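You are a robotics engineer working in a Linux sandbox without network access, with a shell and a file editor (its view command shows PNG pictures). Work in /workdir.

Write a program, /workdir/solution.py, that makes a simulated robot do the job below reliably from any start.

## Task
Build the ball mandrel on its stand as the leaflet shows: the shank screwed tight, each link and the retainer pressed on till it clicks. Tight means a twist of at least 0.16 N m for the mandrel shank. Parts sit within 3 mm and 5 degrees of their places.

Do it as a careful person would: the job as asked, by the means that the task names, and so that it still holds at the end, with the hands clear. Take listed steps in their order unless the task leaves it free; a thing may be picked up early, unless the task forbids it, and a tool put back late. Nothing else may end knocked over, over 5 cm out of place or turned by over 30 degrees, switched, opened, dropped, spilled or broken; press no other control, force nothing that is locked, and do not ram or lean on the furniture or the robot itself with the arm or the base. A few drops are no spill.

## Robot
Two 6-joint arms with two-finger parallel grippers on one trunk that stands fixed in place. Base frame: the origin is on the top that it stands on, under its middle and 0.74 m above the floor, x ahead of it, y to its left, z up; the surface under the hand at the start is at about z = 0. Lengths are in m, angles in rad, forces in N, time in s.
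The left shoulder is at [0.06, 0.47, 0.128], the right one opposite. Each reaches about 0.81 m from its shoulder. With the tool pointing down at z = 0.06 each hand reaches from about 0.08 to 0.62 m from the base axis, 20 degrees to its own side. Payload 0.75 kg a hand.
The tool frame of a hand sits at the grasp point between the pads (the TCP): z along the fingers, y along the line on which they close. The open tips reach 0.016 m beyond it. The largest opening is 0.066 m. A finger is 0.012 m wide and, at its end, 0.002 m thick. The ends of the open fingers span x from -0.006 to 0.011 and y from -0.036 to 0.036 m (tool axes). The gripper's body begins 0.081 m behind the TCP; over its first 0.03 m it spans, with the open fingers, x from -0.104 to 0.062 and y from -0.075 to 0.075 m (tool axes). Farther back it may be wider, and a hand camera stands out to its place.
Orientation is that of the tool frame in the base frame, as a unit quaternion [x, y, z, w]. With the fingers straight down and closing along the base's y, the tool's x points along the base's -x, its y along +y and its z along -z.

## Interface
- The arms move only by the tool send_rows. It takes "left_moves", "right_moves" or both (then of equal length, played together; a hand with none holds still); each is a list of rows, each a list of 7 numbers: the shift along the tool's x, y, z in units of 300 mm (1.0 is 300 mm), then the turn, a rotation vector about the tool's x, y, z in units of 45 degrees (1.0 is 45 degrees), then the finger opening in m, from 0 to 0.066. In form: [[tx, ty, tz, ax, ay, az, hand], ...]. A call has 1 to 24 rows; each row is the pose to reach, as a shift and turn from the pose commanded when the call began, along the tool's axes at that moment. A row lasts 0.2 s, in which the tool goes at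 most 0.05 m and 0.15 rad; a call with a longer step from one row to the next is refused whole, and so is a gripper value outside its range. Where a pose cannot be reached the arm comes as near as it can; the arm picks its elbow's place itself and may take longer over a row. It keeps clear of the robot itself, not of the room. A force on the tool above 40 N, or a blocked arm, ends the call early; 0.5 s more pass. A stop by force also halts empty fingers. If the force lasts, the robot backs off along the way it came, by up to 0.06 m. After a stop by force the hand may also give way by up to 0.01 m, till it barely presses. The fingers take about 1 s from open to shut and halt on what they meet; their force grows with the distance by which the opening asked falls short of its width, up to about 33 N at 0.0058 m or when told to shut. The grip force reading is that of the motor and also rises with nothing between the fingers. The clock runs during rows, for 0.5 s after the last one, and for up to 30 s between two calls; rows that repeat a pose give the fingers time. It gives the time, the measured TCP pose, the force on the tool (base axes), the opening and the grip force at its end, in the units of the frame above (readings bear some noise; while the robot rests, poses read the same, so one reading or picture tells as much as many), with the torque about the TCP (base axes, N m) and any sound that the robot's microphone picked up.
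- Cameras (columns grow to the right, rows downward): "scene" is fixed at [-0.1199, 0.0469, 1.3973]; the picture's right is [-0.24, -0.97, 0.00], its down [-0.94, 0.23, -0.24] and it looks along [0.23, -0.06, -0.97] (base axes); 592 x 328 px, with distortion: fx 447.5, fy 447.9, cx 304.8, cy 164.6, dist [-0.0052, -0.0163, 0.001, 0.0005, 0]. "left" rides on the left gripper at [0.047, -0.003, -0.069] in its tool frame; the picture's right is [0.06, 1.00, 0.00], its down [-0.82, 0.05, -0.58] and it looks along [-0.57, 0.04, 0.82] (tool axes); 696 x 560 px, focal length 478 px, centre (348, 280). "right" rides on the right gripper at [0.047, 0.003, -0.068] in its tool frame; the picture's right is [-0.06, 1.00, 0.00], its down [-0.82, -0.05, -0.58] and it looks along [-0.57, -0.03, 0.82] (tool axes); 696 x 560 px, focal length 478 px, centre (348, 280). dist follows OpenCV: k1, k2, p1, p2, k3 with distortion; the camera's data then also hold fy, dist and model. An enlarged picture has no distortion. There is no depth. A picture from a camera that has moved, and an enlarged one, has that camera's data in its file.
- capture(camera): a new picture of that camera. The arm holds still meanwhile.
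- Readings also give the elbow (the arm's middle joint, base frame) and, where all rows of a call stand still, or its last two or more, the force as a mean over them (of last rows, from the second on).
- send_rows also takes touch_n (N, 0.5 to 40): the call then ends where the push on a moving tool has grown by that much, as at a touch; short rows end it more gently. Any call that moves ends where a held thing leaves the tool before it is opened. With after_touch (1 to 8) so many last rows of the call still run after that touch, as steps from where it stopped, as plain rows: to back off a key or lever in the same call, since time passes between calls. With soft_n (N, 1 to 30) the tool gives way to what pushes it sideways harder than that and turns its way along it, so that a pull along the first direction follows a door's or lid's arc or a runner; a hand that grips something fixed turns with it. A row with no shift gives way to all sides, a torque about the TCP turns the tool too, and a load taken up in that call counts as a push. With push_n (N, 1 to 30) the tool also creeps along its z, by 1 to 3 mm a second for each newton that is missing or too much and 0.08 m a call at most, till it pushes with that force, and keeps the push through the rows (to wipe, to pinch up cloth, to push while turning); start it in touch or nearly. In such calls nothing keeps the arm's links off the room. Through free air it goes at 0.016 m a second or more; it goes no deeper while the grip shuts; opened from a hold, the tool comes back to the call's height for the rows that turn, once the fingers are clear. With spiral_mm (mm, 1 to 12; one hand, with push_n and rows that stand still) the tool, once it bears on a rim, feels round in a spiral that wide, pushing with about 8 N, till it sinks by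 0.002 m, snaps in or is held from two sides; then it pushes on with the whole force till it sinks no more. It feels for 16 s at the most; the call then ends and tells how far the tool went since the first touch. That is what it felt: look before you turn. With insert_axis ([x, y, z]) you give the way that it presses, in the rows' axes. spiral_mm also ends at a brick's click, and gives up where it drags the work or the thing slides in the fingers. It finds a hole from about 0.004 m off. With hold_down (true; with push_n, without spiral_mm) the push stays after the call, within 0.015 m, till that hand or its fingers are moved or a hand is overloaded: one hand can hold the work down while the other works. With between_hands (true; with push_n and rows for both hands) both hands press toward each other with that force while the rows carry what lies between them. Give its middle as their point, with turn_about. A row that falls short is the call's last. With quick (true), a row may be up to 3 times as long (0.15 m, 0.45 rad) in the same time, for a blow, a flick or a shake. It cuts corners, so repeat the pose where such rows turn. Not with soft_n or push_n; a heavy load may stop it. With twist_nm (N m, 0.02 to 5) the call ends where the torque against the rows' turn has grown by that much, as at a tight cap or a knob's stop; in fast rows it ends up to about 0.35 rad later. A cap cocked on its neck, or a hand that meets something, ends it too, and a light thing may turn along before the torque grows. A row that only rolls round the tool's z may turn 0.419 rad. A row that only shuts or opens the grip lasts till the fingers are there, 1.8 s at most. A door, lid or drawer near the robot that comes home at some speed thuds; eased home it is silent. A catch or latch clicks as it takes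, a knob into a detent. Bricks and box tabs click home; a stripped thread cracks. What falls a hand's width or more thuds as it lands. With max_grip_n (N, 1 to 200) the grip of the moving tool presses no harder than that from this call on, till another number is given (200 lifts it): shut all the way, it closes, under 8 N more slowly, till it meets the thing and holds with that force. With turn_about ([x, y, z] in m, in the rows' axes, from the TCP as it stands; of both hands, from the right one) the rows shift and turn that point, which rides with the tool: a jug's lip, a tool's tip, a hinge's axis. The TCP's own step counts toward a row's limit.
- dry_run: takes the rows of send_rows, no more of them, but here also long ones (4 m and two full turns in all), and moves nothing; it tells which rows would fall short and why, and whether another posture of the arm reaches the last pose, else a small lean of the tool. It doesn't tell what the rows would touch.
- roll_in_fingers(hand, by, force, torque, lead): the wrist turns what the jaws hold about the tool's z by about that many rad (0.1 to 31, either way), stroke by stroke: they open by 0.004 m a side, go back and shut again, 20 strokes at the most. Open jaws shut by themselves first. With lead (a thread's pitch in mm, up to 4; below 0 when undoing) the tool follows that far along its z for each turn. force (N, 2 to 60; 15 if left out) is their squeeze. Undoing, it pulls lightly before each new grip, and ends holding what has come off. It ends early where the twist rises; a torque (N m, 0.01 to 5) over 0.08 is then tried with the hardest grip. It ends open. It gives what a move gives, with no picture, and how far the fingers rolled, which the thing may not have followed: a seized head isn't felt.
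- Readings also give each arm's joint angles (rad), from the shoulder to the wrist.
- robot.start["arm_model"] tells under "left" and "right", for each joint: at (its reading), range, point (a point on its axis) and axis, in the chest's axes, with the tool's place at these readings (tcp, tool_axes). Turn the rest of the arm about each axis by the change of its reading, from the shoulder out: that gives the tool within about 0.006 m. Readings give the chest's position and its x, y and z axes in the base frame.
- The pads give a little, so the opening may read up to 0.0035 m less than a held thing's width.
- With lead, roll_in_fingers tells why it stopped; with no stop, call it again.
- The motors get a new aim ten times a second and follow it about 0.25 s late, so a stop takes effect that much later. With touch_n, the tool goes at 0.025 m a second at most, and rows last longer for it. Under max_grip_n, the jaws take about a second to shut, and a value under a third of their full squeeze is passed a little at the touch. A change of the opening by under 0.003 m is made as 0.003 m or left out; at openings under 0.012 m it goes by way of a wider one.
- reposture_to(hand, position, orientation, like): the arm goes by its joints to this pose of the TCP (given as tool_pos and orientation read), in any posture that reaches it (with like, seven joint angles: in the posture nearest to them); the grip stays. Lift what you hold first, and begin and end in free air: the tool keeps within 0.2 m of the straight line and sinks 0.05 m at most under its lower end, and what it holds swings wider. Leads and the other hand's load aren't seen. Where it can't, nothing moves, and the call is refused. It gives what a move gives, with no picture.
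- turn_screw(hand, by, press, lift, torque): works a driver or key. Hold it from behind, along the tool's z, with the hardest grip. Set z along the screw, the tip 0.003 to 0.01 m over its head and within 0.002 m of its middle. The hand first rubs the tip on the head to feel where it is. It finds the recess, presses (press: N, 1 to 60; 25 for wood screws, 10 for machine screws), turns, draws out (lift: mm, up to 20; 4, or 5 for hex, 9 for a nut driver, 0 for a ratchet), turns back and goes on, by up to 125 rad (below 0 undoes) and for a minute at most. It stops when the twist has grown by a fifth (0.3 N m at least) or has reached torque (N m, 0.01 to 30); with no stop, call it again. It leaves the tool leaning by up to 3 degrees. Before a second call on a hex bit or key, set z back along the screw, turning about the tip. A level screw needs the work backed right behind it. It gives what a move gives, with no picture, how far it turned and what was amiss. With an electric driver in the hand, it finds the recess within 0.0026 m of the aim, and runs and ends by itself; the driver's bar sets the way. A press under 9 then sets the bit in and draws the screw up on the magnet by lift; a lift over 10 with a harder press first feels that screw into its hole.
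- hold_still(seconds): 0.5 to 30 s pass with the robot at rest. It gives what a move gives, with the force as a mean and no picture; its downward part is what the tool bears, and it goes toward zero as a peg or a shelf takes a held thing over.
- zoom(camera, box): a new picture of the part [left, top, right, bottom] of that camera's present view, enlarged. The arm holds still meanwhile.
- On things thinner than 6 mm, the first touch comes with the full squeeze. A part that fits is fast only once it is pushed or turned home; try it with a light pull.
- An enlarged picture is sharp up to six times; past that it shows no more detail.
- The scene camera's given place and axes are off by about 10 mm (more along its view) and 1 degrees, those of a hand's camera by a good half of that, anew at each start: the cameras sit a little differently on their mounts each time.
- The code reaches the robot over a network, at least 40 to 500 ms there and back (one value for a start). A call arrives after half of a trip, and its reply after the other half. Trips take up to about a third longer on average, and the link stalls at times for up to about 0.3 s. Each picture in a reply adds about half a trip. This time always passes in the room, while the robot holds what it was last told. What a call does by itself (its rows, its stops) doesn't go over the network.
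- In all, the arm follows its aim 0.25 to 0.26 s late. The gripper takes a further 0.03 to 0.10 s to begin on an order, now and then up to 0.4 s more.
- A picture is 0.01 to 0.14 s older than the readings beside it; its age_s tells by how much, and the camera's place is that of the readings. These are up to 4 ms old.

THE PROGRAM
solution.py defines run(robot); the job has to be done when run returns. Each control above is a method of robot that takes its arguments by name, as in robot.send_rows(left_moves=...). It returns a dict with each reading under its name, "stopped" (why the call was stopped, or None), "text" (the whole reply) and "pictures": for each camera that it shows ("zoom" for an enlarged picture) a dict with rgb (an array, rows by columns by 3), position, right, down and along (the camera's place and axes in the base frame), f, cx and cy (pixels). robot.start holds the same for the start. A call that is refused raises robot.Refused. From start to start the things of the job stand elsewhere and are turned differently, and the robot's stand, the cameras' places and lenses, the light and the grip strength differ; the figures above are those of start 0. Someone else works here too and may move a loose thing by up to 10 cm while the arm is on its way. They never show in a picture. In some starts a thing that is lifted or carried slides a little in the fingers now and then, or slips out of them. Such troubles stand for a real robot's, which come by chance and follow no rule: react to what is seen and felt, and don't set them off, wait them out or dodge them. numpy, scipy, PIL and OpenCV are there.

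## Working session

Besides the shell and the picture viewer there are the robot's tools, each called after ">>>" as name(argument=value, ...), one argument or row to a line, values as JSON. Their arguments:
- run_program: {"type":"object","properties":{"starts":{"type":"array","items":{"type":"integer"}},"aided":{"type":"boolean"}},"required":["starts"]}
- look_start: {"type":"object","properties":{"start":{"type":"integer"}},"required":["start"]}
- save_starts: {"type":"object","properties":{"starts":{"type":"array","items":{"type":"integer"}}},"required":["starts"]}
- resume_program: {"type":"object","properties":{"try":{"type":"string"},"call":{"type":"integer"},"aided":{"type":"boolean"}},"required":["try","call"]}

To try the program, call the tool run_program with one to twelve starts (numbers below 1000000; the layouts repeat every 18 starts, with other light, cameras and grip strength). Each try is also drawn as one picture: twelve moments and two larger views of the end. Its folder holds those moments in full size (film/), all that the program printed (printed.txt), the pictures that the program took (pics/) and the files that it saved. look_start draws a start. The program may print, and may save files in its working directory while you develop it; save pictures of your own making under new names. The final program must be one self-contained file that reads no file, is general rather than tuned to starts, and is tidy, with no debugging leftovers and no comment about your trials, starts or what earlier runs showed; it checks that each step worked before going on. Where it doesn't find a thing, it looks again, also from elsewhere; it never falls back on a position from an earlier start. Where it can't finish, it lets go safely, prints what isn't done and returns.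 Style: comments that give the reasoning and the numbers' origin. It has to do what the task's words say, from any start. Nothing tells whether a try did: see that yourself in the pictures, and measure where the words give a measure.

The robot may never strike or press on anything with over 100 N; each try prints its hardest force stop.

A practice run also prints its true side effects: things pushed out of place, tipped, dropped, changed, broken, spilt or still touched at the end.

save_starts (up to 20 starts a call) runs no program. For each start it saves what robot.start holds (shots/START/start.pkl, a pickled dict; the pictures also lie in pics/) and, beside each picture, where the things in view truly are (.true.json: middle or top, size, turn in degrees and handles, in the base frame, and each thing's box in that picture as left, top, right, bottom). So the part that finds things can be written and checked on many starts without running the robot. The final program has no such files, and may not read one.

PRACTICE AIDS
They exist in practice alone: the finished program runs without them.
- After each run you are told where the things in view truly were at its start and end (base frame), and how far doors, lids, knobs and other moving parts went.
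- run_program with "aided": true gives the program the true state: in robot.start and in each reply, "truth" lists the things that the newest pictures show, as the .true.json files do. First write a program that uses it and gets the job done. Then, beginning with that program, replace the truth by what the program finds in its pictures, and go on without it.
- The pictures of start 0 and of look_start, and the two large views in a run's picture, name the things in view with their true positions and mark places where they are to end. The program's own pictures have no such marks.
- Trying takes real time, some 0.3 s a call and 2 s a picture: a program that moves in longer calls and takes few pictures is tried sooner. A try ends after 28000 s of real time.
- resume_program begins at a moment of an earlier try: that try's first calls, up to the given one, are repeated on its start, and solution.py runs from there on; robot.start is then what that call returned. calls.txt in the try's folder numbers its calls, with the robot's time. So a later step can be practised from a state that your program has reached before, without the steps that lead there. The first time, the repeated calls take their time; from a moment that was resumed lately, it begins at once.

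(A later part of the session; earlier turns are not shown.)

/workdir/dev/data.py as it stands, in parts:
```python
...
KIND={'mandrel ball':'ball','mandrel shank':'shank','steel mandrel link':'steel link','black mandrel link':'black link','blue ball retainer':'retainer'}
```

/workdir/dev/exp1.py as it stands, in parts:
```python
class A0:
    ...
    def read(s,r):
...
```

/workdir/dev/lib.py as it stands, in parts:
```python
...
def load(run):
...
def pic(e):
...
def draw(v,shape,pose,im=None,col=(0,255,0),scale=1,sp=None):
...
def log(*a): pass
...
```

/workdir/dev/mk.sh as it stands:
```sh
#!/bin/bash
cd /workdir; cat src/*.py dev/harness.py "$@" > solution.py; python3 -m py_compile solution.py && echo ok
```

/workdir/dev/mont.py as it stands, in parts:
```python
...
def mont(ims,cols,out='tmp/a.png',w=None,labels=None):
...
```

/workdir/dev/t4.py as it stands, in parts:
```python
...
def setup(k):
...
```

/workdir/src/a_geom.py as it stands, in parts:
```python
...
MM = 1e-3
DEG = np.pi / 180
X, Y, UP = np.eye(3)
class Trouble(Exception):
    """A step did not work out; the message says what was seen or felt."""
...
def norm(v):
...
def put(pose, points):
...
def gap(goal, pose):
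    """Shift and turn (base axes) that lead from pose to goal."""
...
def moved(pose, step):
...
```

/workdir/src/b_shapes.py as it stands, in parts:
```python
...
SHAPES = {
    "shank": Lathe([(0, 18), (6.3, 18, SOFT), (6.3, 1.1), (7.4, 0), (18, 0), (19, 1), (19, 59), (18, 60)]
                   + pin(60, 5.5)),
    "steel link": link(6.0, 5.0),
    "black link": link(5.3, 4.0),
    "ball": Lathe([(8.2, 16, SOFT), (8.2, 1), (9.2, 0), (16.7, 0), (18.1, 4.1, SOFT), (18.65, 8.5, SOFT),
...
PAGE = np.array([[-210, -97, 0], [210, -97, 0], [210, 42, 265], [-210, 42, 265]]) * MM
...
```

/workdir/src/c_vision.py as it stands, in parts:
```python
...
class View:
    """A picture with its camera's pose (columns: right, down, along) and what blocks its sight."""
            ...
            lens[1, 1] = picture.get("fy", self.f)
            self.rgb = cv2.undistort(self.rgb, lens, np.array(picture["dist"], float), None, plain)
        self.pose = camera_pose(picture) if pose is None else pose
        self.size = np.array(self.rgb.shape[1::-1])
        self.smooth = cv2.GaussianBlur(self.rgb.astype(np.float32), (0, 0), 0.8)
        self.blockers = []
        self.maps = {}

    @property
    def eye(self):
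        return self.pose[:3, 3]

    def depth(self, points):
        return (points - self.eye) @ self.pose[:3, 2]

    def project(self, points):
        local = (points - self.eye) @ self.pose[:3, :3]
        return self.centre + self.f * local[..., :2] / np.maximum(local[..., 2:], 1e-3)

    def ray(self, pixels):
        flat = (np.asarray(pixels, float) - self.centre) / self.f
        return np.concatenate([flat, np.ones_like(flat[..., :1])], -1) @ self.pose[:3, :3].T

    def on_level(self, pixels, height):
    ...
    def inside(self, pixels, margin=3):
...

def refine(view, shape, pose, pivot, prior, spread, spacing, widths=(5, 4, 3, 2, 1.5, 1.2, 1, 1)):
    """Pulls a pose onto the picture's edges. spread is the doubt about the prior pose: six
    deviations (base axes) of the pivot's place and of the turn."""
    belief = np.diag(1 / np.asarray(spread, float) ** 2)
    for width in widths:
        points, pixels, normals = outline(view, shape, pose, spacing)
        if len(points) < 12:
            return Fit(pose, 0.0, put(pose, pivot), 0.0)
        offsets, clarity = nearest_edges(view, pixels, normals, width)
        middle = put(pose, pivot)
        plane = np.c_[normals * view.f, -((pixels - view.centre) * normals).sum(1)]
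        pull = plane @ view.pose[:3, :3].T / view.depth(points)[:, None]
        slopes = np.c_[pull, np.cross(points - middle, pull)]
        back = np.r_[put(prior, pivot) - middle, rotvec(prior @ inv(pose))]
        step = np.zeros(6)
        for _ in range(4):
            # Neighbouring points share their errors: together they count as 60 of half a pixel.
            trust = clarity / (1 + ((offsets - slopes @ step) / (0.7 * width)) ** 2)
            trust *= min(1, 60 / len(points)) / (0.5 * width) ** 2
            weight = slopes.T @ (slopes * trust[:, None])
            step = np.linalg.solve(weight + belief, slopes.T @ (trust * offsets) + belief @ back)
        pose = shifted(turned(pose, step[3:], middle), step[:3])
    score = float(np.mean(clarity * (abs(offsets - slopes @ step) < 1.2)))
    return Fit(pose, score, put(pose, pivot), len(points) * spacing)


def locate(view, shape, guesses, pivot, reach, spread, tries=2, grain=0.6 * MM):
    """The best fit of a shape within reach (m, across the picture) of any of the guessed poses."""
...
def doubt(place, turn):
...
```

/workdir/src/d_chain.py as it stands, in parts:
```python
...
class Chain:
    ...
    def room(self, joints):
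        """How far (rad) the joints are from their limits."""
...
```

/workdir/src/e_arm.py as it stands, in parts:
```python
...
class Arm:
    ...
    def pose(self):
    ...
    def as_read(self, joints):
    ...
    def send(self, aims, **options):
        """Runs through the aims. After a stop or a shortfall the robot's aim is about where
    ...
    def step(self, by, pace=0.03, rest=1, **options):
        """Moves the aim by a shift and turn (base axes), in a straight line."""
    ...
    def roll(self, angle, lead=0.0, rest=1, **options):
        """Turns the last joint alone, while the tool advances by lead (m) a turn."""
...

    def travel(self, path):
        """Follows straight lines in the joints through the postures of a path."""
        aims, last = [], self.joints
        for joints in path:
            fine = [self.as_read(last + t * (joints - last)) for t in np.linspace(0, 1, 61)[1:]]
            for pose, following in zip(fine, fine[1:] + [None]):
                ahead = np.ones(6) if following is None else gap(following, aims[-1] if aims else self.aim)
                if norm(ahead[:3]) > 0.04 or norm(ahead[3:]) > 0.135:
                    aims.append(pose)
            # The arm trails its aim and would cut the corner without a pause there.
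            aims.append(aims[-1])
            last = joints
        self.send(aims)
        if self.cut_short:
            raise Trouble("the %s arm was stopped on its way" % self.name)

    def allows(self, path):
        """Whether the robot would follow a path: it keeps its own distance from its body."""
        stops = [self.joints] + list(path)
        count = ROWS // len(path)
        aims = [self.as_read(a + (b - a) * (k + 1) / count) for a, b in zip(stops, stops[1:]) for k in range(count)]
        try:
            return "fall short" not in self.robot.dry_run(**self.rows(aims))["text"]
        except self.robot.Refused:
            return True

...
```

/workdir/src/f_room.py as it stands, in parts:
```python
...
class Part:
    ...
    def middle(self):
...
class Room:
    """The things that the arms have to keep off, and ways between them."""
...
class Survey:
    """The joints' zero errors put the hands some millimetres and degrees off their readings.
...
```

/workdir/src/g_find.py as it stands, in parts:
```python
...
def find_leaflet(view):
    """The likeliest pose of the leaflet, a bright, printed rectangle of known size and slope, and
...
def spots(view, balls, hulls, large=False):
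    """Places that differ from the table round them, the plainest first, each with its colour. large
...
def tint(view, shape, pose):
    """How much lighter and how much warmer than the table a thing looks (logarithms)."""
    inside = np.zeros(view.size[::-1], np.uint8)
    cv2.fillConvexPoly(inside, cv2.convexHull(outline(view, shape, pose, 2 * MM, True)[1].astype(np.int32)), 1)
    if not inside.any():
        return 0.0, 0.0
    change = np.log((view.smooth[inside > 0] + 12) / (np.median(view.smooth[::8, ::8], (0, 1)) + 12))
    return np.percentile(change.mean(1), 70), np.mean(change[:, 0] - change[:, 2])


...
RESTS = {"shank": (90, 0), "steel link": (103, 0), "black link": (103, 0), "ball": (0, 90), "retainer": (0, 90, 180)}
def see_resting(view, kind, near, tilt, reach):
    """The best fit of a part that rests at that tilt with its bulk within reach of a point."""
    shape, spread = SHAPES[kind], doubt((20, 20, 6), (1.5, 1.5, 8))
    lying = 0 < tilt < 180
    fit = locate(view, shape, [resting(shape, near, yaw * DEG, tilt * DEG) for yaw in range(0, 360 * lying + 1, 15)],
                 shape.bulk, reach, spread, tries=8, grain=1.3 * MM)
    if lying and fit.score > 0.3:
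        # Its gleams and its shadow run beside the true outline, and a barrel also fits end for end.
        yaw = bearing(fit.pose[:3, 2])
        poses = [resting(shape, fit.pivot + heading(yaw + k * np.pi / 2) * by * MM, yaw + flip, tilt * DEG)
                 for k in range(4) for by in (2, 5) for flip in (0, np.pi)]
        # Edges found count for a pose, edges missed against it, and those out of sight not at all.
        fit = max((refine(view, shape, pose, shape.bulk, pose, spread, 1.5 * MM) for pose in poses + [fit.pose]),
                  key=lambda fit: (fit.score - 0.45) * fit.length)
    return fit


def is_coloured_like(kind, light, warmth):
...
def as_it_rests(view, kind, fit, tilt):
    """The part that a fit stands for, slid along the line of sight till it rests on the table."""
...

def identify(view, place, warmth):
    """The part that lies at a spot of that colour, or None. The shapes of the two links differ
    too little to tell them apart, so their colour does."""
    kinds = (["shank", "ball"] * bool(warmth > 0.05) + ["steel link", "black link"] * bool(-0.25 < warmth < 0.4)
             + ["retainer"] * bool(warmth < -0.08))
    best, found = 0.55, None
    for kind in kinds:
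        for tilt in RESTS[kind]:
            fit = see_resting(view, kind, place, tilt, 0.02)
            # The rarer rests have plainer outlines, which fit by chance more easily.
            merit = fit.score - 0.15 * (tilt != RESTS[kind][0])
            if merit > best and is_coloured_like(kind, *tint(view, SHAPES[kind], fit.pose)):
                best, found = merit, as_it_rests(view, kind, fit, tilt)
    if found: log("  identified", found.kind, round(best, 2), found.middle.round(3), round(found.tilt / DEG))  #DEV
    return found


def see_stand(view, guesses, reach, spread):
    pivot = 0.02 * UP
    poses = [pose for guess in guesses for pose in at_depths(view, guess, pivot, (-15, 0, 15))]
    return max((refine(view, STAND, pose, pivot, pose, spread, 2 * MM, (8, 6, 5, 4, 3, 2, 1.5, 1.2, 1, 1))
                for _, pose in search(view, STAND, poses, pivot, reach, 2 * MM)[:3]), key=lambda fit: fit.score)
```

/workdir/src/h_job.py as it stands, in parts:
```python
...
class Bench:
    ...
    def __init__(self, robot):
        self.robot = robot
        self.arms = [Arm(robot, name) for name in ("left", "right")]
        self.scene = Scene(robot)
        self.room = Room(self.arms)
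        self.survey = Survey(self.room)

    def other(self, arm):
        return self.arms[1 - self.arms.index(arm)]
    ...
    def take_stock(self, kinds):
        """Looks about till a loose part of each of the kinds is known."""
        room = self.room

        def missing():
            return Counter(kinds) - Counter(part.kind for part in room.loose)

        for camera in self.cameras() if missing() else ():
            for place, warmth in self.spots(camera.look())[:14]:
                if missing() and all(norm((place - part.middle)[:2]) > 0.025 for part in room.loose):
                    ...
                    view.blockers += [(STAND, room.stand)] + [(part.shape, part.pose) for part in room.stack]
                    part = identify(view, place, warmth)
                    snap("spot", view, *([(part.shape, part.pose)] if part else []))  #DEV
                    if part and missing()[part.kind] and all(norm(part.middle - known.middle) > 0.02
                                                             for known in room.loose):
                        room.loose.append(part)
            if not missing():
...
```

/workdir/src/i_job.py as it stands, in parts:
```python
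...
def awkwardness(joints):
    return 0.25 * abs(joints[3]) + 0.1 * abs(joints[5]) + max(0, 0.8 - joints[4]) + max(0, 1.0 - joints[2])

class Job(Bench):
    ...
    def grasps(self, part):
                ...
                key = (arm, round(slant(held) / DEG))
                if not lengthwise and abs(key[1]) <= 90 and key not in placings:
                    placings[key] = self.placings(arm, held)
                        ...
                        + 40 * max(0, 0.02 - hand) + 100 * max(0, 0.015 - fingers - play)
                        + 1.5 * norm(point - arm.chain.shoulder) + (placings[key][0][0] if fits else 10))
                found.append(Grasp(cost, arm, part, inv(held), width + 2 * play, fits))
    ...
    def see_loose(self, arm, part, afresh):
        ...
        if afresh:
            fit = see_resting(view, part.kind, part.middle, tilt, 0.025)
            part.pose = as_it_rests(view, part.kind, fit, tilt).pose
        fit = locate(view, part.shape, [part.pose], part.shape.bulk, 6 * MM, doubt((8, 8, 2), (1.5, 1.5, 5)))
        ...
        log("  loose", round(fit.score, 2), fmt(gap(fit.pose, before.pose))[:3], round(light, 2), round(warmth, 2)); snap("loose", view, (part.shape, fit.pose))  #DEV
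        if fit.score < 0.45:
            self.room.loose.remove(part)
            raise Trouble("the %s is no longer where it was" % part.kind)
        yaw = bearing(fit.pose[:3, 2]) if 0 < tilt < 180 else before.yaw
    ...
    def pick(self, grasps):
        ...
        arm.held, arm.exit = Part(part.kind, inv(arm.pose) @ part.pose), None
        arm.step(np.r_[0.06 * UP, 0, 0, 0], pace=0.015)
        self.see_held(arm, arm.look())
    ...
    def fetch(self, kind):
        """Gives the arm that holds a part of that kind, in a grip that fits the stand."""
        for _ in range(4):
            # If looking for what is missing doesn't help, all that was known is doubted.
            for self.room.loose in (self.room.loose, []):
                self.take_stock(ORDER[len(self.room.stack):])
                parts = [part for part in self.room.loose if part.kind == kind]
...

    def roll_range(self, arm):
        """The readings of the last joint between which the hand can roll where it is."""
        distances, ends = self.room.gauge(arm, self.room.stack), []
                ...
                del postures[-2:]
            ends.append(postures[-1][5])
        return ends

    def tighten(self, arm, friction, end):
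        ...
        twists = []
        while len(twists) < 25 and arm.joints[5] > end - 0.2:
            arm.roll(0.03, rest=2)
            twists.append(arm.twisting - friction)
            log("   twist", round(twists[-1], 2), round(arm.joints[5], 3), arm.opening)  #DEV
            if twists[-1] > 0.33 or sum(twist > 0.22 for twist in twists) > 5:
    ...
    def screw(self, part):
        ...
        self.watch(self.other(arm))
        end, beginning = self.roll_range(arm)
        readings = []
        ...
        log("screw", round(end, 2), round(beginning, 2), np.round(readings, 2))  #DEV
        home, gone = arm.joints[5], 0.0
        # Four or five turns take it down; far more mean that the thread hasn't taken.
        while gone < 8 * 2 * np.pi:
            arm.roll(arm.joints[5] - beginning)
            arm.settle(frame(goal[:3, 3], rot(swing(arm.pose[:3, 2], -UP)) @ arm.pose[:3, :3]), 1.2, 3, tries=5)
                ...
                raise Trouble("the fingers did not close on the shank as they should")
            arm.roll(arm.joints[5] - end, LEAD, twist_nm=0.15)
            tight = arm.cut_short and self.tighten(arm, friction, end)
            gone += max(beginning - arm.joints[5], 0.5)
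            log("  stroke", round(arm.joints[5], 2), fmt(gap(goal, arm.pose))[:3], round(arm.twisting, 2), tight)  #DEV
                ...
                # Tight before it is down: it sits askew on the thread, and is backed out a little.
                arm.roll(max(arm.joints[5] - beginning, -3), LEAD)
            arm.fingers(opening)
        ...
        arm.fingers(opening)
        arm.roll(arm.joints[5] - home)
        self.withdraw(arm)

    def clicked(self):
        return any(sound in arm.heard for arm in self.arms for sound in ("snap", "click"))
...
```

```bash
cd /workdir && grep -A12 'stock;' runs/024_start39/log.txt | head -16; grep identified runs/024_start39/log.txt | head -8; python3 - <<'E'
import sys,glob,cv2,os; sys.path.insert(0,'dev')
from mont import mont
fs=sorted(glob.glob('runs/024_start39/s*loose*'))[:4]+sorted(glob.glob('runs/024_start37/s*spot*'))[:12]
mont([cv2.imread(f) for f in fs],4,w=400,labels=[f.split('/')[1][-2:]+os.path.basename(f)[:-4] for f in fs])
E
```

```text
  59   92.4 stock; missing {}
  66  102.8 pick shank left slant 75 cost 1.68 open 0.056 [ 2.43 -0.11  2.47 -0.34  0.63 -2.02] [-0.12   0.255  0.019]
  67  102.8   loose 0.46 [29.9 41.9  1.6] 0.18 0.03
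  67  102.8 TROUBLE the shank lies otherwise than it seemed
  71  118.2 stock; missing {}
  74  125.9 pick shank left slant 65 cost 1.15 open 0.056 [ 2.5   0.21  2.1  -0.28  1.2  -0.49] [-0.121  0.266  0.019]
  75  125.9   loose 0.49 [-58.5  26.    1.4] 0.13 -0.13
  75  125.9 TROUBLE the shank lies otherwise than it seemed
  78  134.8 stock; missing {}
  80  139.7 pick shank left slant 65 cost 1.47 open 0.056 [ 2.   -0.19  2.62  0.7   0.64  1.44] [-0.117  0.291  0.019]
  81  139.7   loose 0.52 [ 63.3 -24.8  -3.8] 0.01 0.1
  81  139.7 TROUBLE the shank lies otherwise than it seemed
  83  145.6 stock; missing {}
  86  153.3 pick shank left slant 65 cost 1.14 open 0.056 [ 2.5   0.2   2.12 -0.28  1.19 -0.5 ] [-0.116  0.267  0.019]
  88  154.3   loose 0.48 [-61.9  26.5  -1.5] 0.17 -0.12
  88  154.3 TROUBLE the shank lies otherwise than it seemed
  42   69.1   identified black link 0.8 [ 0.213 -0.175  0.011] 103
  43   69.1   identified ball 0.92 [0.159 0.157 0.009] 0
  44   69.1   identified ball 0.91 [0.104 0.039 0.009] 0
  45   69.1   identified retainer 0.96 [ 0.388 -0.205  0.009] 0
  46   69.1   identified steel link 0.69 [ 0.331 -0.22   0.011] 103
  52   69.1   identified shank 0.63 [-0.12   0.255  0.019] 90
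  59   92.4   identified ball 0.96 [0.316 0.234 0.009] 0
```

View /workdir/tmp/a.png

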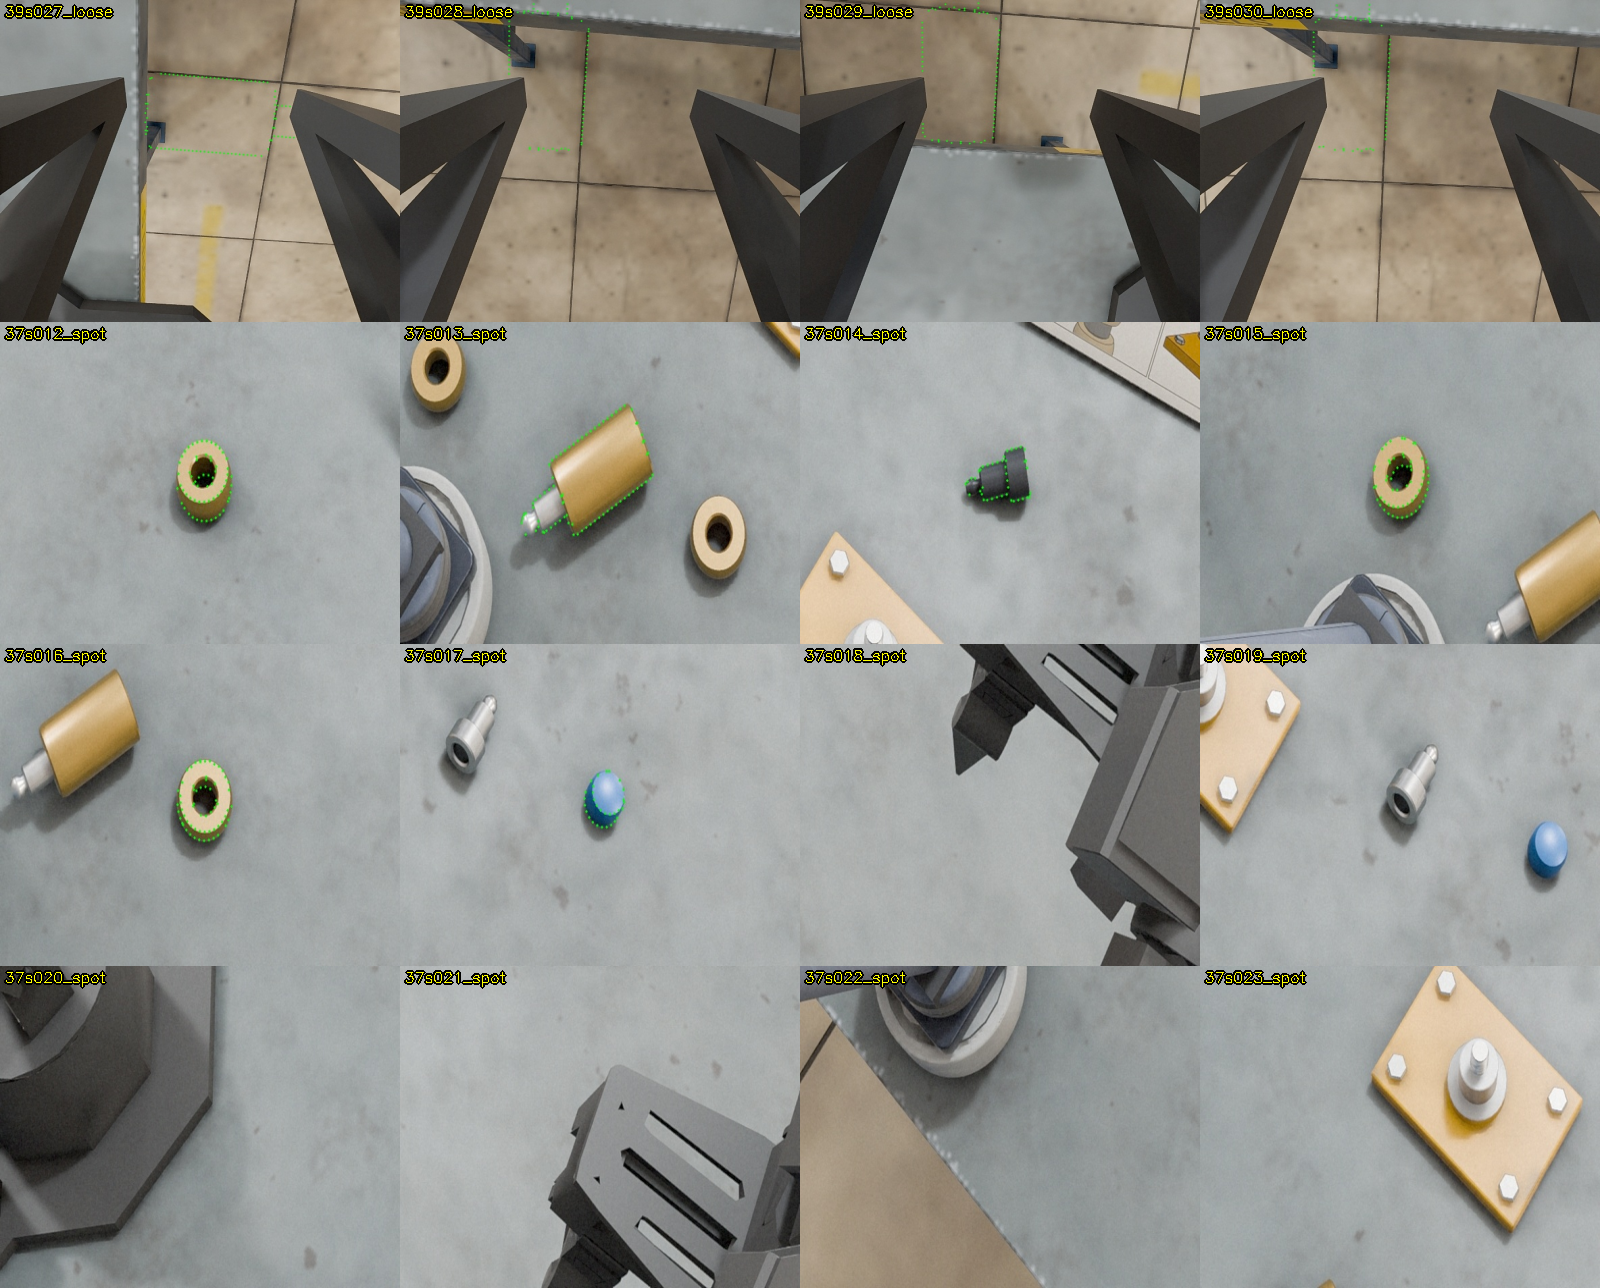

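```bash
cd /workdir && cat dev/data.py | head -40; cat dev/t8.py | head -40; cat >> dev/lib.py <<'E'
def ck(run,name):
    class U(pickle.Unpickler):
        def find_class(s,m,n): return globals()[n] if n in globals() and isinstance(globals()[n],type) and not m.startswith(('numpy','scipy')) else super().find_class(m,n)
    return U(open(glob.glob(f'/workdir/runs/{run}*')[0]+'/ck_%s.pkl'%name,'rb')).load()
E
cat > dev/t11.py <<'E'
import sys; sys.path.insert(0,'/workdir/dev')
from lib import *
run=sys.argv[1]; D=load(run); n0,job=ck(run,'prepared'); ims=[]
for e in D['events']:
    if e[1]=='zoom' and e[0] in eval(sys.argv[2]):
        v=View(pic(e),job.scene.pose); b=e[2]['box']; L=D['start']['pictures']['scene']
        full=View(pic(L),job.scene.pose); place=full.on_level([(b[0]+b[2])/2,(b[1]+b[3])/2],.012)
        for kind in sys.argv[3].split(','):
            for tilt in RESTS[kind]:
                f=see_resting(v,kind,place,tilt,.02); print(e[0],kind,tilt,round(f.score,2),np.round(tint(v,SHAPES[kind],f.pose),2),f.pivot)
                ims.append(draw(v,SHAPES[kind],f.pose))
mont(ims,3)
E
python3 dev/t11.py 024_start37 '(50,)' 'steel link,black link'
```

```text
import sys; sys.path.insert(0,'/workdir/dev')
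from lib import *
def data(k):
    D=load(glob.glob(f'/workdir/runs/02[01]_start{k}')[0]); E=[e for e in D['events'] if e[3].get('pictures')]
    scene=pic(E[0]); T=E[0][3]['truth']
    zooms=[pic(e) for e in E if e[1]=='zoom']; hands=[(e[2]['camera'],pic(e)) for e in E[1:] if e[1]=='capture']
    return D,scene,T,zooms,hands
KIND={'mandrel ball':'ball','mandrel shank':'shank','steel mandrel link':'steel link','black mandrel link':'black link','blue ball retainer':'retainer'}
exec(open('/workdir/dev/t4.py').read().split("if __name__")[0])
out={}
for k in range(18,36):
    D,scene,T,zooms,hands,arms=setup(k); P=[t for t in T if 'leaflet' not in t['name']]
    v=View(scene if k!=25 else pickle.load(open('shots/7/start.pkl','rb'))['pictures']['scene']); m,L=find_leaflet(v)
    balls=np.vstack([Room.BODY]+[a.balls(a.joints) for a in arms])
    S=spots(v,balls[:len(Room.BODY)],[put(L,PAGE*1.05)],True)
    f=max((locate(v,STAND,[frame(s[0]*[1,1,0],rot(y*DEG*UP)) for y in range(0,180,10)],0.02*UP,0.03,doubt((20,20,2),(.5,.5,8))) for s in S[:3]),key=lambda f:f.score)
    Q=spots(v,balls,[put(L,PAGE*1.05),put(f.pose,Room.PLATE*1.05),put(f.pose,Room.PLATE*[.3,.2,3.4])])
    parts=[];offs=[]
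    for t,z in zip(P,zooms):
        if t['name'] not in KIND: continue
        kind=KIND[t['name']]; sh=SHAPES[kind]; tilt=RESTS[kind][0]; yaw=t['yaw']*DEG
        if k!=25:
            w=View(z); near=min((q[0] for q in Q),key=lambda q:norm(q-t['centre'])); fit=see_resting(w,kind,near,tilt,.02); p=as_it_rests(w,kind,fit,tilt)
            if fit.score>.6: offs.append(t['centre']-put(p.pose,sh.middle)); yaw=p.yaw
        pose=resting(sh,t['centre'],yaw,tilt*DEG); pose=shifted(pose,(t['centre']-put(pose,sh.middle))*[1,1,0]); parts.append((kind,pose))
    off=np.median(offs,0)*[1,1,0] if offs else np.zeros(3)
    t=[t for t in D['start']['truth']+T if t['name']=='leaflet']
    L=frame([*t[0]['centre'][:2],0],rot(t[0]['yaw']*DEG*UP)) if t else shifted(L,off)
    out[k]=dict(stand=flat(shifted(f.pose,off)),leaflet=L,parts=parts,start=D['start']); print(k,round(f.score,2),out[k]['stand'][:2,3],off[:2],len(parts))
pickle.dump(out,open('tmp/layouts.pkl','wb'))
50 steel link 103 0.45 [-0.03  0.03] [ 0.3265 -0.2203  0.0088]
50 steel link 0 0.34 [-0.    0.02] [ 0.3285 -0.2188  0.017 ]
50 black link 103 0.77 [0.13 0.02] [ 0.3386 -0.219   0.0088]
50 black link 0 0.36 [-0.01  0.02] [ 0.3273 -0.2189  0.0194]
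```

View /workdir/tmp/a.png

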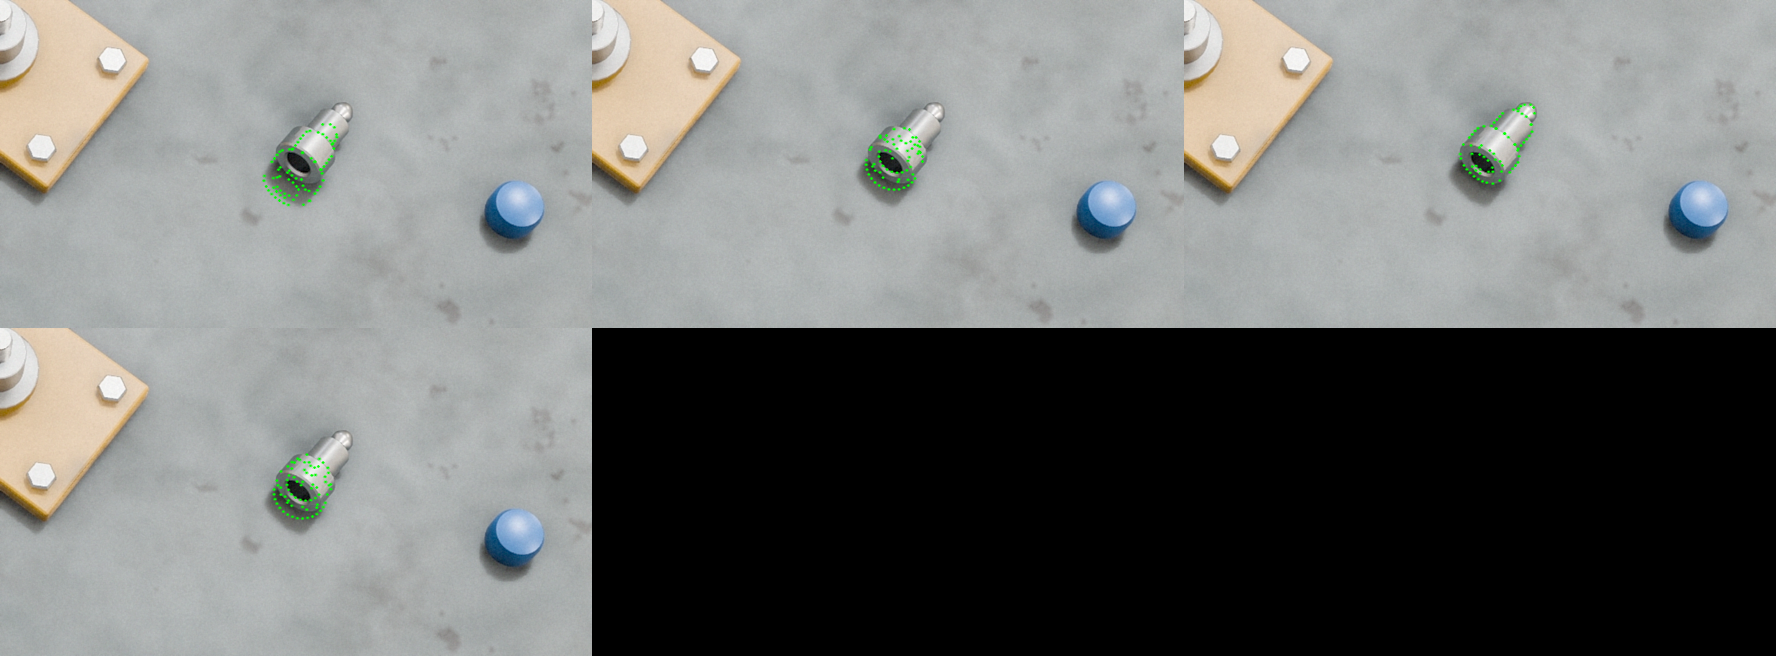

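```bash
cd /workdir && python3 - <<'E'
def sub(p,a,b,n=1):
    s=open(p).read(); assert s.count(a)>=1,(p,a); open(p,'w').write(s.replace(a,b))
p='src/c_vision.py'
sub(p,'''def refine(view''','''def support(fit):
    """Edges found count for a fit, edges missed against it, and those out of sight not at all."""
    return (fit.score - 0.45) * fit.length


def refine(view''')
p='src/g_find.py'
sub(p,'''    """How much lighter and how much warmer than the table a thing looks (logarithms)."""''','''    """How much lighter and how much warmer than its surroundings a thing looks (logarithms)."""''')
sub(p,'''    if not inside.any():
        return 0.0, 0.0
    change = np.log((view.smooth[inside > 0] + 12) / (np.median(view.smooth[::8, ::8], (0, 1)) + 12))
    return np.percentile(change.mean(1), 70), np.mean(change[:, 0] - change[:, 2])
''','''    away = cv2.distanceTransform(1 - inside, cv2.DIST_L2, 3) * view.depth(pose[:3, 3]) / view.f
    thing, around = (np.log(view.smooth[pixels] + 12) for pixels in (inside > 0, (away > 3 * MM) & (away < 0.025)))
    if not len(thing) or not len(around):
        return 0.0, 0.0
    # Shadows are left out by taking the lighter parts of both.
    return (np.percentile(thing.mean(1), 70) - np.percentile(around.mean(1), 60),
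            np.mean(thing[:, 0] - thing[:, 2]) - np.median(around[:, 0] - around[:, 2]))
''')
sub(p,'''                 for k in range(4) for by in (2, 5) for flip in (0, np.pi)]
        # Edges found count for a pose, edges missed against it, and those out of sight not at all.
        fit = max((refine(view, shape, pose, shape.bulk, pose, spread, 1.5 * MM) for pose in poses + [fit.pose]),
                  key=lambda fit: (fit.score - 0.45) * fit.length)''','''                 for k in range(4) for by in ((2, 5) if k % 2 else (2, 5, 10, 14)) for flip in (0, np.pi)]
        fit = max((refine(view, shape, pose, shape.bulk, pose, spread, 1.5 * MM) for pose in poses + [fit.pose]),
                  key=support)''')
s=open(p).read(); a=s.index('def identify'); b=s.index('def see_stand')
s=s[:a]+'''def identify(view, place, warmth, least):
    """The part that lies at a spot of that colour, if one fits with a score of least; else None.
    The shapes of the two links differ too little to tell them apart, so their colour does."""
    links = ["steel link", "black link"]
    kinds = ["shank", "ball"] * bool(warmth > 0.05) + links * bool(-0.25 < warmth < 0.4) + ["retainer"] * bool(warmth < -0.08)
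    found = None
    for kind in kinds:
        for tilt in RESTS[kind]:
            fit = see_resting(view, kind, place, tilt, 0.02)
            # The rarer rests have plainer outlines, which fit by chance more easily.
            merit = fit.score - 0.15 * (tilt != RESTS[kind][0])
            for name in (links if kind in links else [kind]) * (merit > least):
                if is_coloured_like(name, *tint(view, SHAPES[kind], fit.pose)):
                    least, found = merit, as_it_rests(view, name, fit, tilt)
                    seen = tint(view, SHAPES[kind], fit.pose)  #DEV
    if found: log("  identified", found.kind, round(least, 2), found.middle.round(3), round(found.tilt / DEG), np.round(seen, 2))  #DEV
    return found


'''+s[b:]
open(p,'w').write(s)
p='src/h_job.py'
sub(p,'''        self.survey = Survey(self.room)
''','''        self.survey = Survey(self.room)
        self.letdowns = []      # places where a hand found no part although one had been made out
''')
sub(p,'''                    part = identify(view, place, warmth)
''','''                    letdowns = sum(norm((place - known)[:2]) < 0.035 for known in self.letdowns)
                    part = identify(view, place, warmth, 0.55 + 0.12 * letdowns)
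''')
sub(p,'''                    if part and missing()[part.kind] and all(norm(part.middle - known.middle) > 0.02
                                                             for known in room.loose):
''','''                    if part and part.kind in kinds and all(norm(part.middle - known.middle) > 0.02
                                                           for known in room.loose):
''')
p='src/i_job.py'
sub(p,'''            fit = see_resting(view, part.kind, part.middle, tilt, 0.025)
''','''            fit = max(see_resting(view, part.kind, part.middle, tilt, 0.025),
                      locate(view, part.shape, [part.pose], part.shape.bulk, 0.012, doubt((8, 8, 2), (1.5, 1.5, 8))),
                      key=support)
''')
sub(p,'''        if fit.score < 0.45:
            self.room.loose.remove(part)
''','''        if fit.score < 0.55:
            self.room.loose.remove(part)
            self.letdowns.append(before.middle)
''')
sub(p,'''            for self.room.loose in (self.room.loose, []):
''','''            for self.room.loose, self.letdowns in ((self.room.loose, self.letdowns), ([], [])):
''')
sub(p,'''        arm.step(np.r_[0.06 * UP, 0, 0, 0], pace=0.015)''','''        arm.step(np.r_[0.075 * UP, 0, 0, 0], pace=0.011)''')
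sub(p,'''        """Gives the arm that holds a part of that kind, in a grip that fits the stand."""
''','''        """Gives the arm that holds a part of that kind, in a grip that fits the stand."""
        for arm in self.arms:
            if arm.held is not None:
                return arm
''')
sub(p,'''+ 1.5 * norm(point - arm.chain.shoulder) + (placings''','''+ (3 if part.kind == "shank" else 1.5) * norm(point - arm.chain.shoulder) + (placings''')
s=open(p).read(); a=s.index('    def roll_range'); b=s.index('    def clicked')
t=s[a:b]
t=t.replace('''The readings of the last joint between which the hand can roll where it is."""''','''The angles between which the hand can roll where it is."""''')
t=t.replace("            ends.append(postures[-1][5])\n        return ends","            ends.append(postures[-1][5] * arm.chain.axes[5, 2])\n        return sorted(ends)")
t=t.replace("arm.joints[5] > end - 0.2","arm.rolled < end + 0.2")
t=t.replace("end, beginning = self.roll_range","beginning, end = self.roll_range")
t=t.replace("home, gone = arm.joints[5]","home, gone = arm.rolled")
t=t.replace("arm.roll(arm.joints[5] - beginning)","arm.roll(beginning - arm.rolled)")
t=t.replace("arm.roll(arm.joints[5] - end,","arm.roll(end - arm.rolled,")
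t=t.replace("max(beginning - arm.joints[5], 0.5)","max(arm.rolled - beginning, 0.5)")
t=t.replace("max(arm.joints[5] - beginning, -3)","max(beginning - arm.rolled, -3)")
t=t.replace("arm.roll(arm.joints[5] - home)","arm.roll(home - arm.rolled)")
t=t.replace("round(arm.joints[5]","round(arm.rolled")
assert 'joints[5]' not in t
open(p,'w').write(s[:a]+t+s[b:])
p='src/e_arm.py'
sub(p,'''    @property
    def pushing''','''    @property
    def rolled(self):
        """The last joint's angle, counted about the tool's z: clockwise as the hand sees it."""
        return self.joints[5] * self.chain.axes[5, 2]

    @property
    def pushing''')
s=open(p).read(); a=s.index('    def travel'); b=s.index('    def allows')
s=s[:a]+'''    def travel(self, path):
        """Follows straight lines in the joints through the postures of a path. Fast joints read as
        a force on the tool, which with the heavy shank in hand soon comes to the robot's limit."""
        heavy = self.held is not None and self.held.kind == "shank"
        pace = np.array([0.06, 0.025, 0.035, 0.1, 0.1, 0.1] if heavy else [0.09, 0.055, 0.07, 0.2, 0.2, 0.2])
        aims, last = [], self.joints
        for joints in path:
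            count = int((abs(joints - last) / pace).max()) + 1
            while True:
                poses = [self.as_read(between) for between in np.linspace(last, joints, count + 1)]
                steps = np.array([gap(b, a) for a, b in zip(poses, poses[1:])])
                if (np.linalg.norm(steps.reshape(-1, 2, 3), axis=2) < [0.04, 0.13]).all():
                    break
                count += 1
            # The arm trails its aim and would cut the corner without a pause there.
            aims += poses[1:] + poses[-1:]
            last = joints
        # The aim leads the tool by some millimetres, so the first row is a short one.
        self.send([moved(self.aim, gap(aims[0], self.aim) / 2)] + aims)
        if self.cut_short:
            raise Trouble("the %s arm was stopped on its way" % self.name)

'''+s[b:]
open(p,'w').write(s)
E
cat dev/t5.py | head -30; python3 - <<'E'
import sys; sys.path.insert(0,'/workdir/dev')
from lib import *
n,job=ck('024_start37','prepared')
for a in job.arms: print(a.name,a.chain.axes[5])
E
```

```text
exec(open('/workdir/dev/t4.py').read().split("if __name__")[0])
rows=[]; ims=[]
for k in range(18,36):
    if k==25: continue
    D,scene,T,zooms,hands,arms=setup(k); P=[t for t in T if 'leaflet' not in t['name']]
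    v=View(scene); m,L=find_leaflet(v)
    balls=np.vstack([Room.BODY]+[a.balls(a.joints) for a in arms])
    S=spots(v,balls,[put(L,PAGE*[1.05,1.1,1.05])],True)
    f=locate(v,STAND,[frame(S[0][0]*[1,1,0],rot(y*DEG*UP)) for y in range(0,180,10)],0.02*UP,0.03,doubt((20,20,2),(.5,.5,8)))
    print(k,[(s[0][:2].round(2).tolist(),round(float(s[2]),2)) for s in S[:3]],round(f.score,2))
    Q=spots(v,balls,[put(L,PAGE*[1.05,1.1,1.05]),put(f.pose,Room.PLATE*1.05),put(f.pose,Room.PLATE*[.3,.2,3.4])])
    for t,z in zip(P,zooms):
        if t['name'] not in KIND: continue
        v=View(z); near=min((q[0] for q in Q),key=lambda q:norm(q-t['centre'])); t0=time.time(); r={}
        for kind in SHAPES:
            for tilt in RESTS[kind]:
                f=see_resting(v,kind,near,tilt,.02); r[kind,tilt]=f
        own=r[KIND[t['name']],RESTS[KIND[t['name']]][0]]
        dy=wrap(bearing(own.pose[:3,2])-t['yaw']*DEG)/DEG if t['tilt']>50 else 0
        if abs(dy)>10 or own.score<.55 : ims.append(draw(v,SHAPES[KIND[t['name']]],own.pose)); print('  bad',t['name'],dy,own.score)
        rows.append((k,KIND[t['name']],{q:(f.score,*tint(v,SHAPES[q[0]],f.pose),norm(f.pivot[:2]-t['centre'][:2])) for q,f in r.items()},dy,time.time()-t0))
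pickle.dump(rows,open('tmp/t5.pkl','wb'))
for kind in SHAPES:
    R=[r for r in rows if r[1]==kind and r[0]!=25]; own=np.array([r[2][kind,RESTS[kind][0]] for r in R])
    print(kind,'score',np.sort(own[:,0]).round(2)[:20],'\n light',np.sort(own[:,1]).round(2)[[0,1,2,-3,-2,-1]],'warm',np.sort(own[:,2]).round(2)[[0,1,2,-3,-2,-1]],'dist',np.sort(own[:,3]).round(3)[-3:],'yaw',np.sort(abs(np.array([r[3] for r in R]))).round()[-3:],np.mean([r[4] for r in R]))
    print('  others',{q[0][:3]+str(q[1]):float(round(max(r[2][q][0]-r[2][kind,RESTS[kind][0]][0] for r in R),2)) for q in R[0][2]})
if ims: mont(ims,3,w=592)
left [-0. -0. -1.]
right [-0.  0.  1.]
```

```bash
cd /workdir && sed -i 's/abs(key\[1\]) <= 90 and/abs(key[1]) < 110 and/' src/i_job.py && cat > dev/t12.py <<'E'
exec(open('/workdir/dev/t4.py').read().split("if __name__")[0])
import lib
R={}
for k in eval(sys.argv[1]):
    if k==25: continue
    D,scene,T,zooms,hands,arms=setup(k); P=[t for t in T if 'leaflet' not in t['name']]
    v=View(scene); m,L=find_leaflet(v)
    balls=np.vstack([Room.BODY]+[a.balls(a.joints) for a in arms])
    Q=spots(v,balls,[put(L,PAGE*[1.05,1.1,1.05])])
    for t,z in zip(P,zooms):
        if t['name'] not in KIND: continue
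        near,w=min(Q,key=lambda q:norm(q[0]-t['centre'])); got=[]; lib.log=lambda *a: got.append(a)
        p=identify(View(z),near,w,.55)
        if p is None or p.kind!=KIND[t['name']] or round(p.tilt/DEG)!=RESTS[p.kind][0]: print(k,t['name'],t['centre'],'->',got,norm(near-t['centre']))
        else: R.setdefault(p.kind,[]).append([got[0][2],*got[0][5]])
for k,v in R.items(): print(k,len(v),np.min(v,0),np.max(v,0))
E
(timeout 560 python3 dev/t12.py "range(18,36)" > tmp/t12.txt 2>&1 &) ; timeout 560 python3 dev/t9.py "(19,27,31,32,35)" | cut -c1-520; sleep 45; cat tmp/t12.txt
```

```text
19 sha:0/14 r#0 th95 c12.3 o9 !!!noplace | bal:423/497 l#0 th25 c1.0 o9 p#0 w0.3 | ste:9/34 r#0 th78 c1.2 o9 p#0 w0.5 abr0 | bal:238/297 r#0 th25 c0.9 o9 p#0 w0.3 | bla:8/15 r#0 th78 c1.7 o9 p#0 w0.5 abr0 | bal:114/159 l#0 th25 c1.0 o9 p#0 w0.3 | ret:193/193 r#0 th25 c0.9 o9 p#0 w0.3 abr0 Counter({1: 21, 2: 7, 3: 4}) 0.2
27 sha:12/28 r#0 th65 c2.1 o9 p#0 w0.3 abl0[-2.7  2.7] | bal:526/526 l#0 th25 c0.8 o9 p#0 w0.5 | ste:14/47 r#0 th78 c1.4 o9 p#0 w0.3 abl0 | bal:365/365 l#0 th25 c0.8 o9 p#0 w0.4 | bla:3/15 r#0 th108 c3.0 o6 p#0 w0.3 abl0 | bal:173/175 l#0 th25 c0.8 o9 p#0 w0.3 | ret:127/217 r#0 th25 c0.8 o9 p#0 w0.3 abl0 Counter({1: 24, 2: 10, 3: 2}) 0.3
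31 sha:8/20 r#0 th75 c1.9 o9 p#0 w0.3 abr0[-2.7  2.7] | bal:605/605 l#0 th25 c0.8 o9 p#0 w0.3 | ste:2/26 r#0 th-78 c2.5 o9 p#0 w0.4 abr0 | bal:384/384 l#0 th25 c0.9 o9 p#0 w0.3 | bla:1/9 r#0 th-108 c4.3 o9 p#0 w0.8 abr0 | bal:171/194 l#0 th25 c0.9 o9 p#0 w0.3 | ret:144/157 l#0 th25 c1.0 o9 p#0 w0.3 abr0 Counter({1: 26, 3: 7, 2: 5}) 0.3
32 sha:0/3 r#0 th105 c13.4 o9 !!!noplace | bal:283/457 r#0 th25 c1.0 o9 p#0 w0.2 | ste:7/34 l#0 th78 c1.3 o9 p#0 w0.3 abr12 | bal:146/273 r#0 th25 c1.0 o9 p#0 w0.2 | bla:10/34 l#0 th78 c1.3 o9 p#0 w0.5 abr24 | bal:28/147 l#0 th35 c1.5 o9 p#0 w0.2 | ret:24/98 l#0 th35 c1.4 o9 p#0 w0.2 abr24 Counter({1: 22, 2: 7, 3: 2}) 0.2
35 sha:10/21 l#0 th65 c2.0 o9 p#0 w0.4 abr0[-2.7  2.7] | bal:575/575 l#0 th25 c0.7 o9 p#0 w0.3 | ste:9/23 r#0 th78 c1.4 o9 p#0 w0.2 abr0 | bal:391/391 l#0 th25 c0.8 o9 p#0 w0.3 | bla:1/23 r#0 th108 c2.5 o9 p#0 w0.2 abr0 | bal:169/192 l#0 th25 c0.8 o9 p#0 w0.3 | ret:187/187 r#0 th25 c0.9 o9 p#0 w0.3 abr0 Counter({1: 27, 2: 8, 3: 3}) 0.2
Traceback (most recent call last):
  File "/workdir/dev/t12.py", line 6, in <module>
    D,scene,T,zooms,hands,arms=setup(k); P=[t for t in T if 'leaflet' not in t['name']]
                               ~~~~~^^^
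  File "<string>", line 6, in setup
TypeError: 'dict' object is not callable
```

```bash
cd /workdir && sed -i 's/^R={}/OUT={}/; s/R.setdefault/OUT.setdefault/; s/in R.items/in OUT.items/' dev/t12.py && (timeout 560 python3 dev/t12.py "range(18,27)" > tmp/t12a.txt 2>&1 & timeout 560 python3 dev/t12.py "range(27,36)" > tmp/t12b.txt 2>&1; wait); cat tmp/t12a.txt tmp/t12b.txt; dev/mk.sh
```

```text
ball 24 [0.87 0.14 0.44] [0.96 0.49 0.69]
shank 8 [ 0.74 -0.03  0.53] [0.84 0.18 0.76]
steel link 8 [ 0.68 -0.05 -0.03] [0.82 0.3  0.04]
black link 8 [ 0.75 -0.88 -0.08] [ 0.85 -0.36  0.01]
retainer 8 [ 0.79 -0.07 -1.02] [ 1.    0.19 -0.7 ]
31 black mandrel link [0.208, 0.054, 0.01] -> [] 0.021189620100417084
ball 27 [0.83 0.06 0.44] [0.95 0.51 0.86]
shank 9 [ 0.71 -0.06  0.59] [0.86 0.38 0.75]
steel link 9 [0.68 0.09 0.01] [0.86 0.39 0.06]
black link 8 [ 0.79 -0.89 -0.05] [ 0.83 -0.39  0.01]
retainer 9 [ 0.88 -0.07 -0.96] [ 1.    0.15 -0.71]
ok
```

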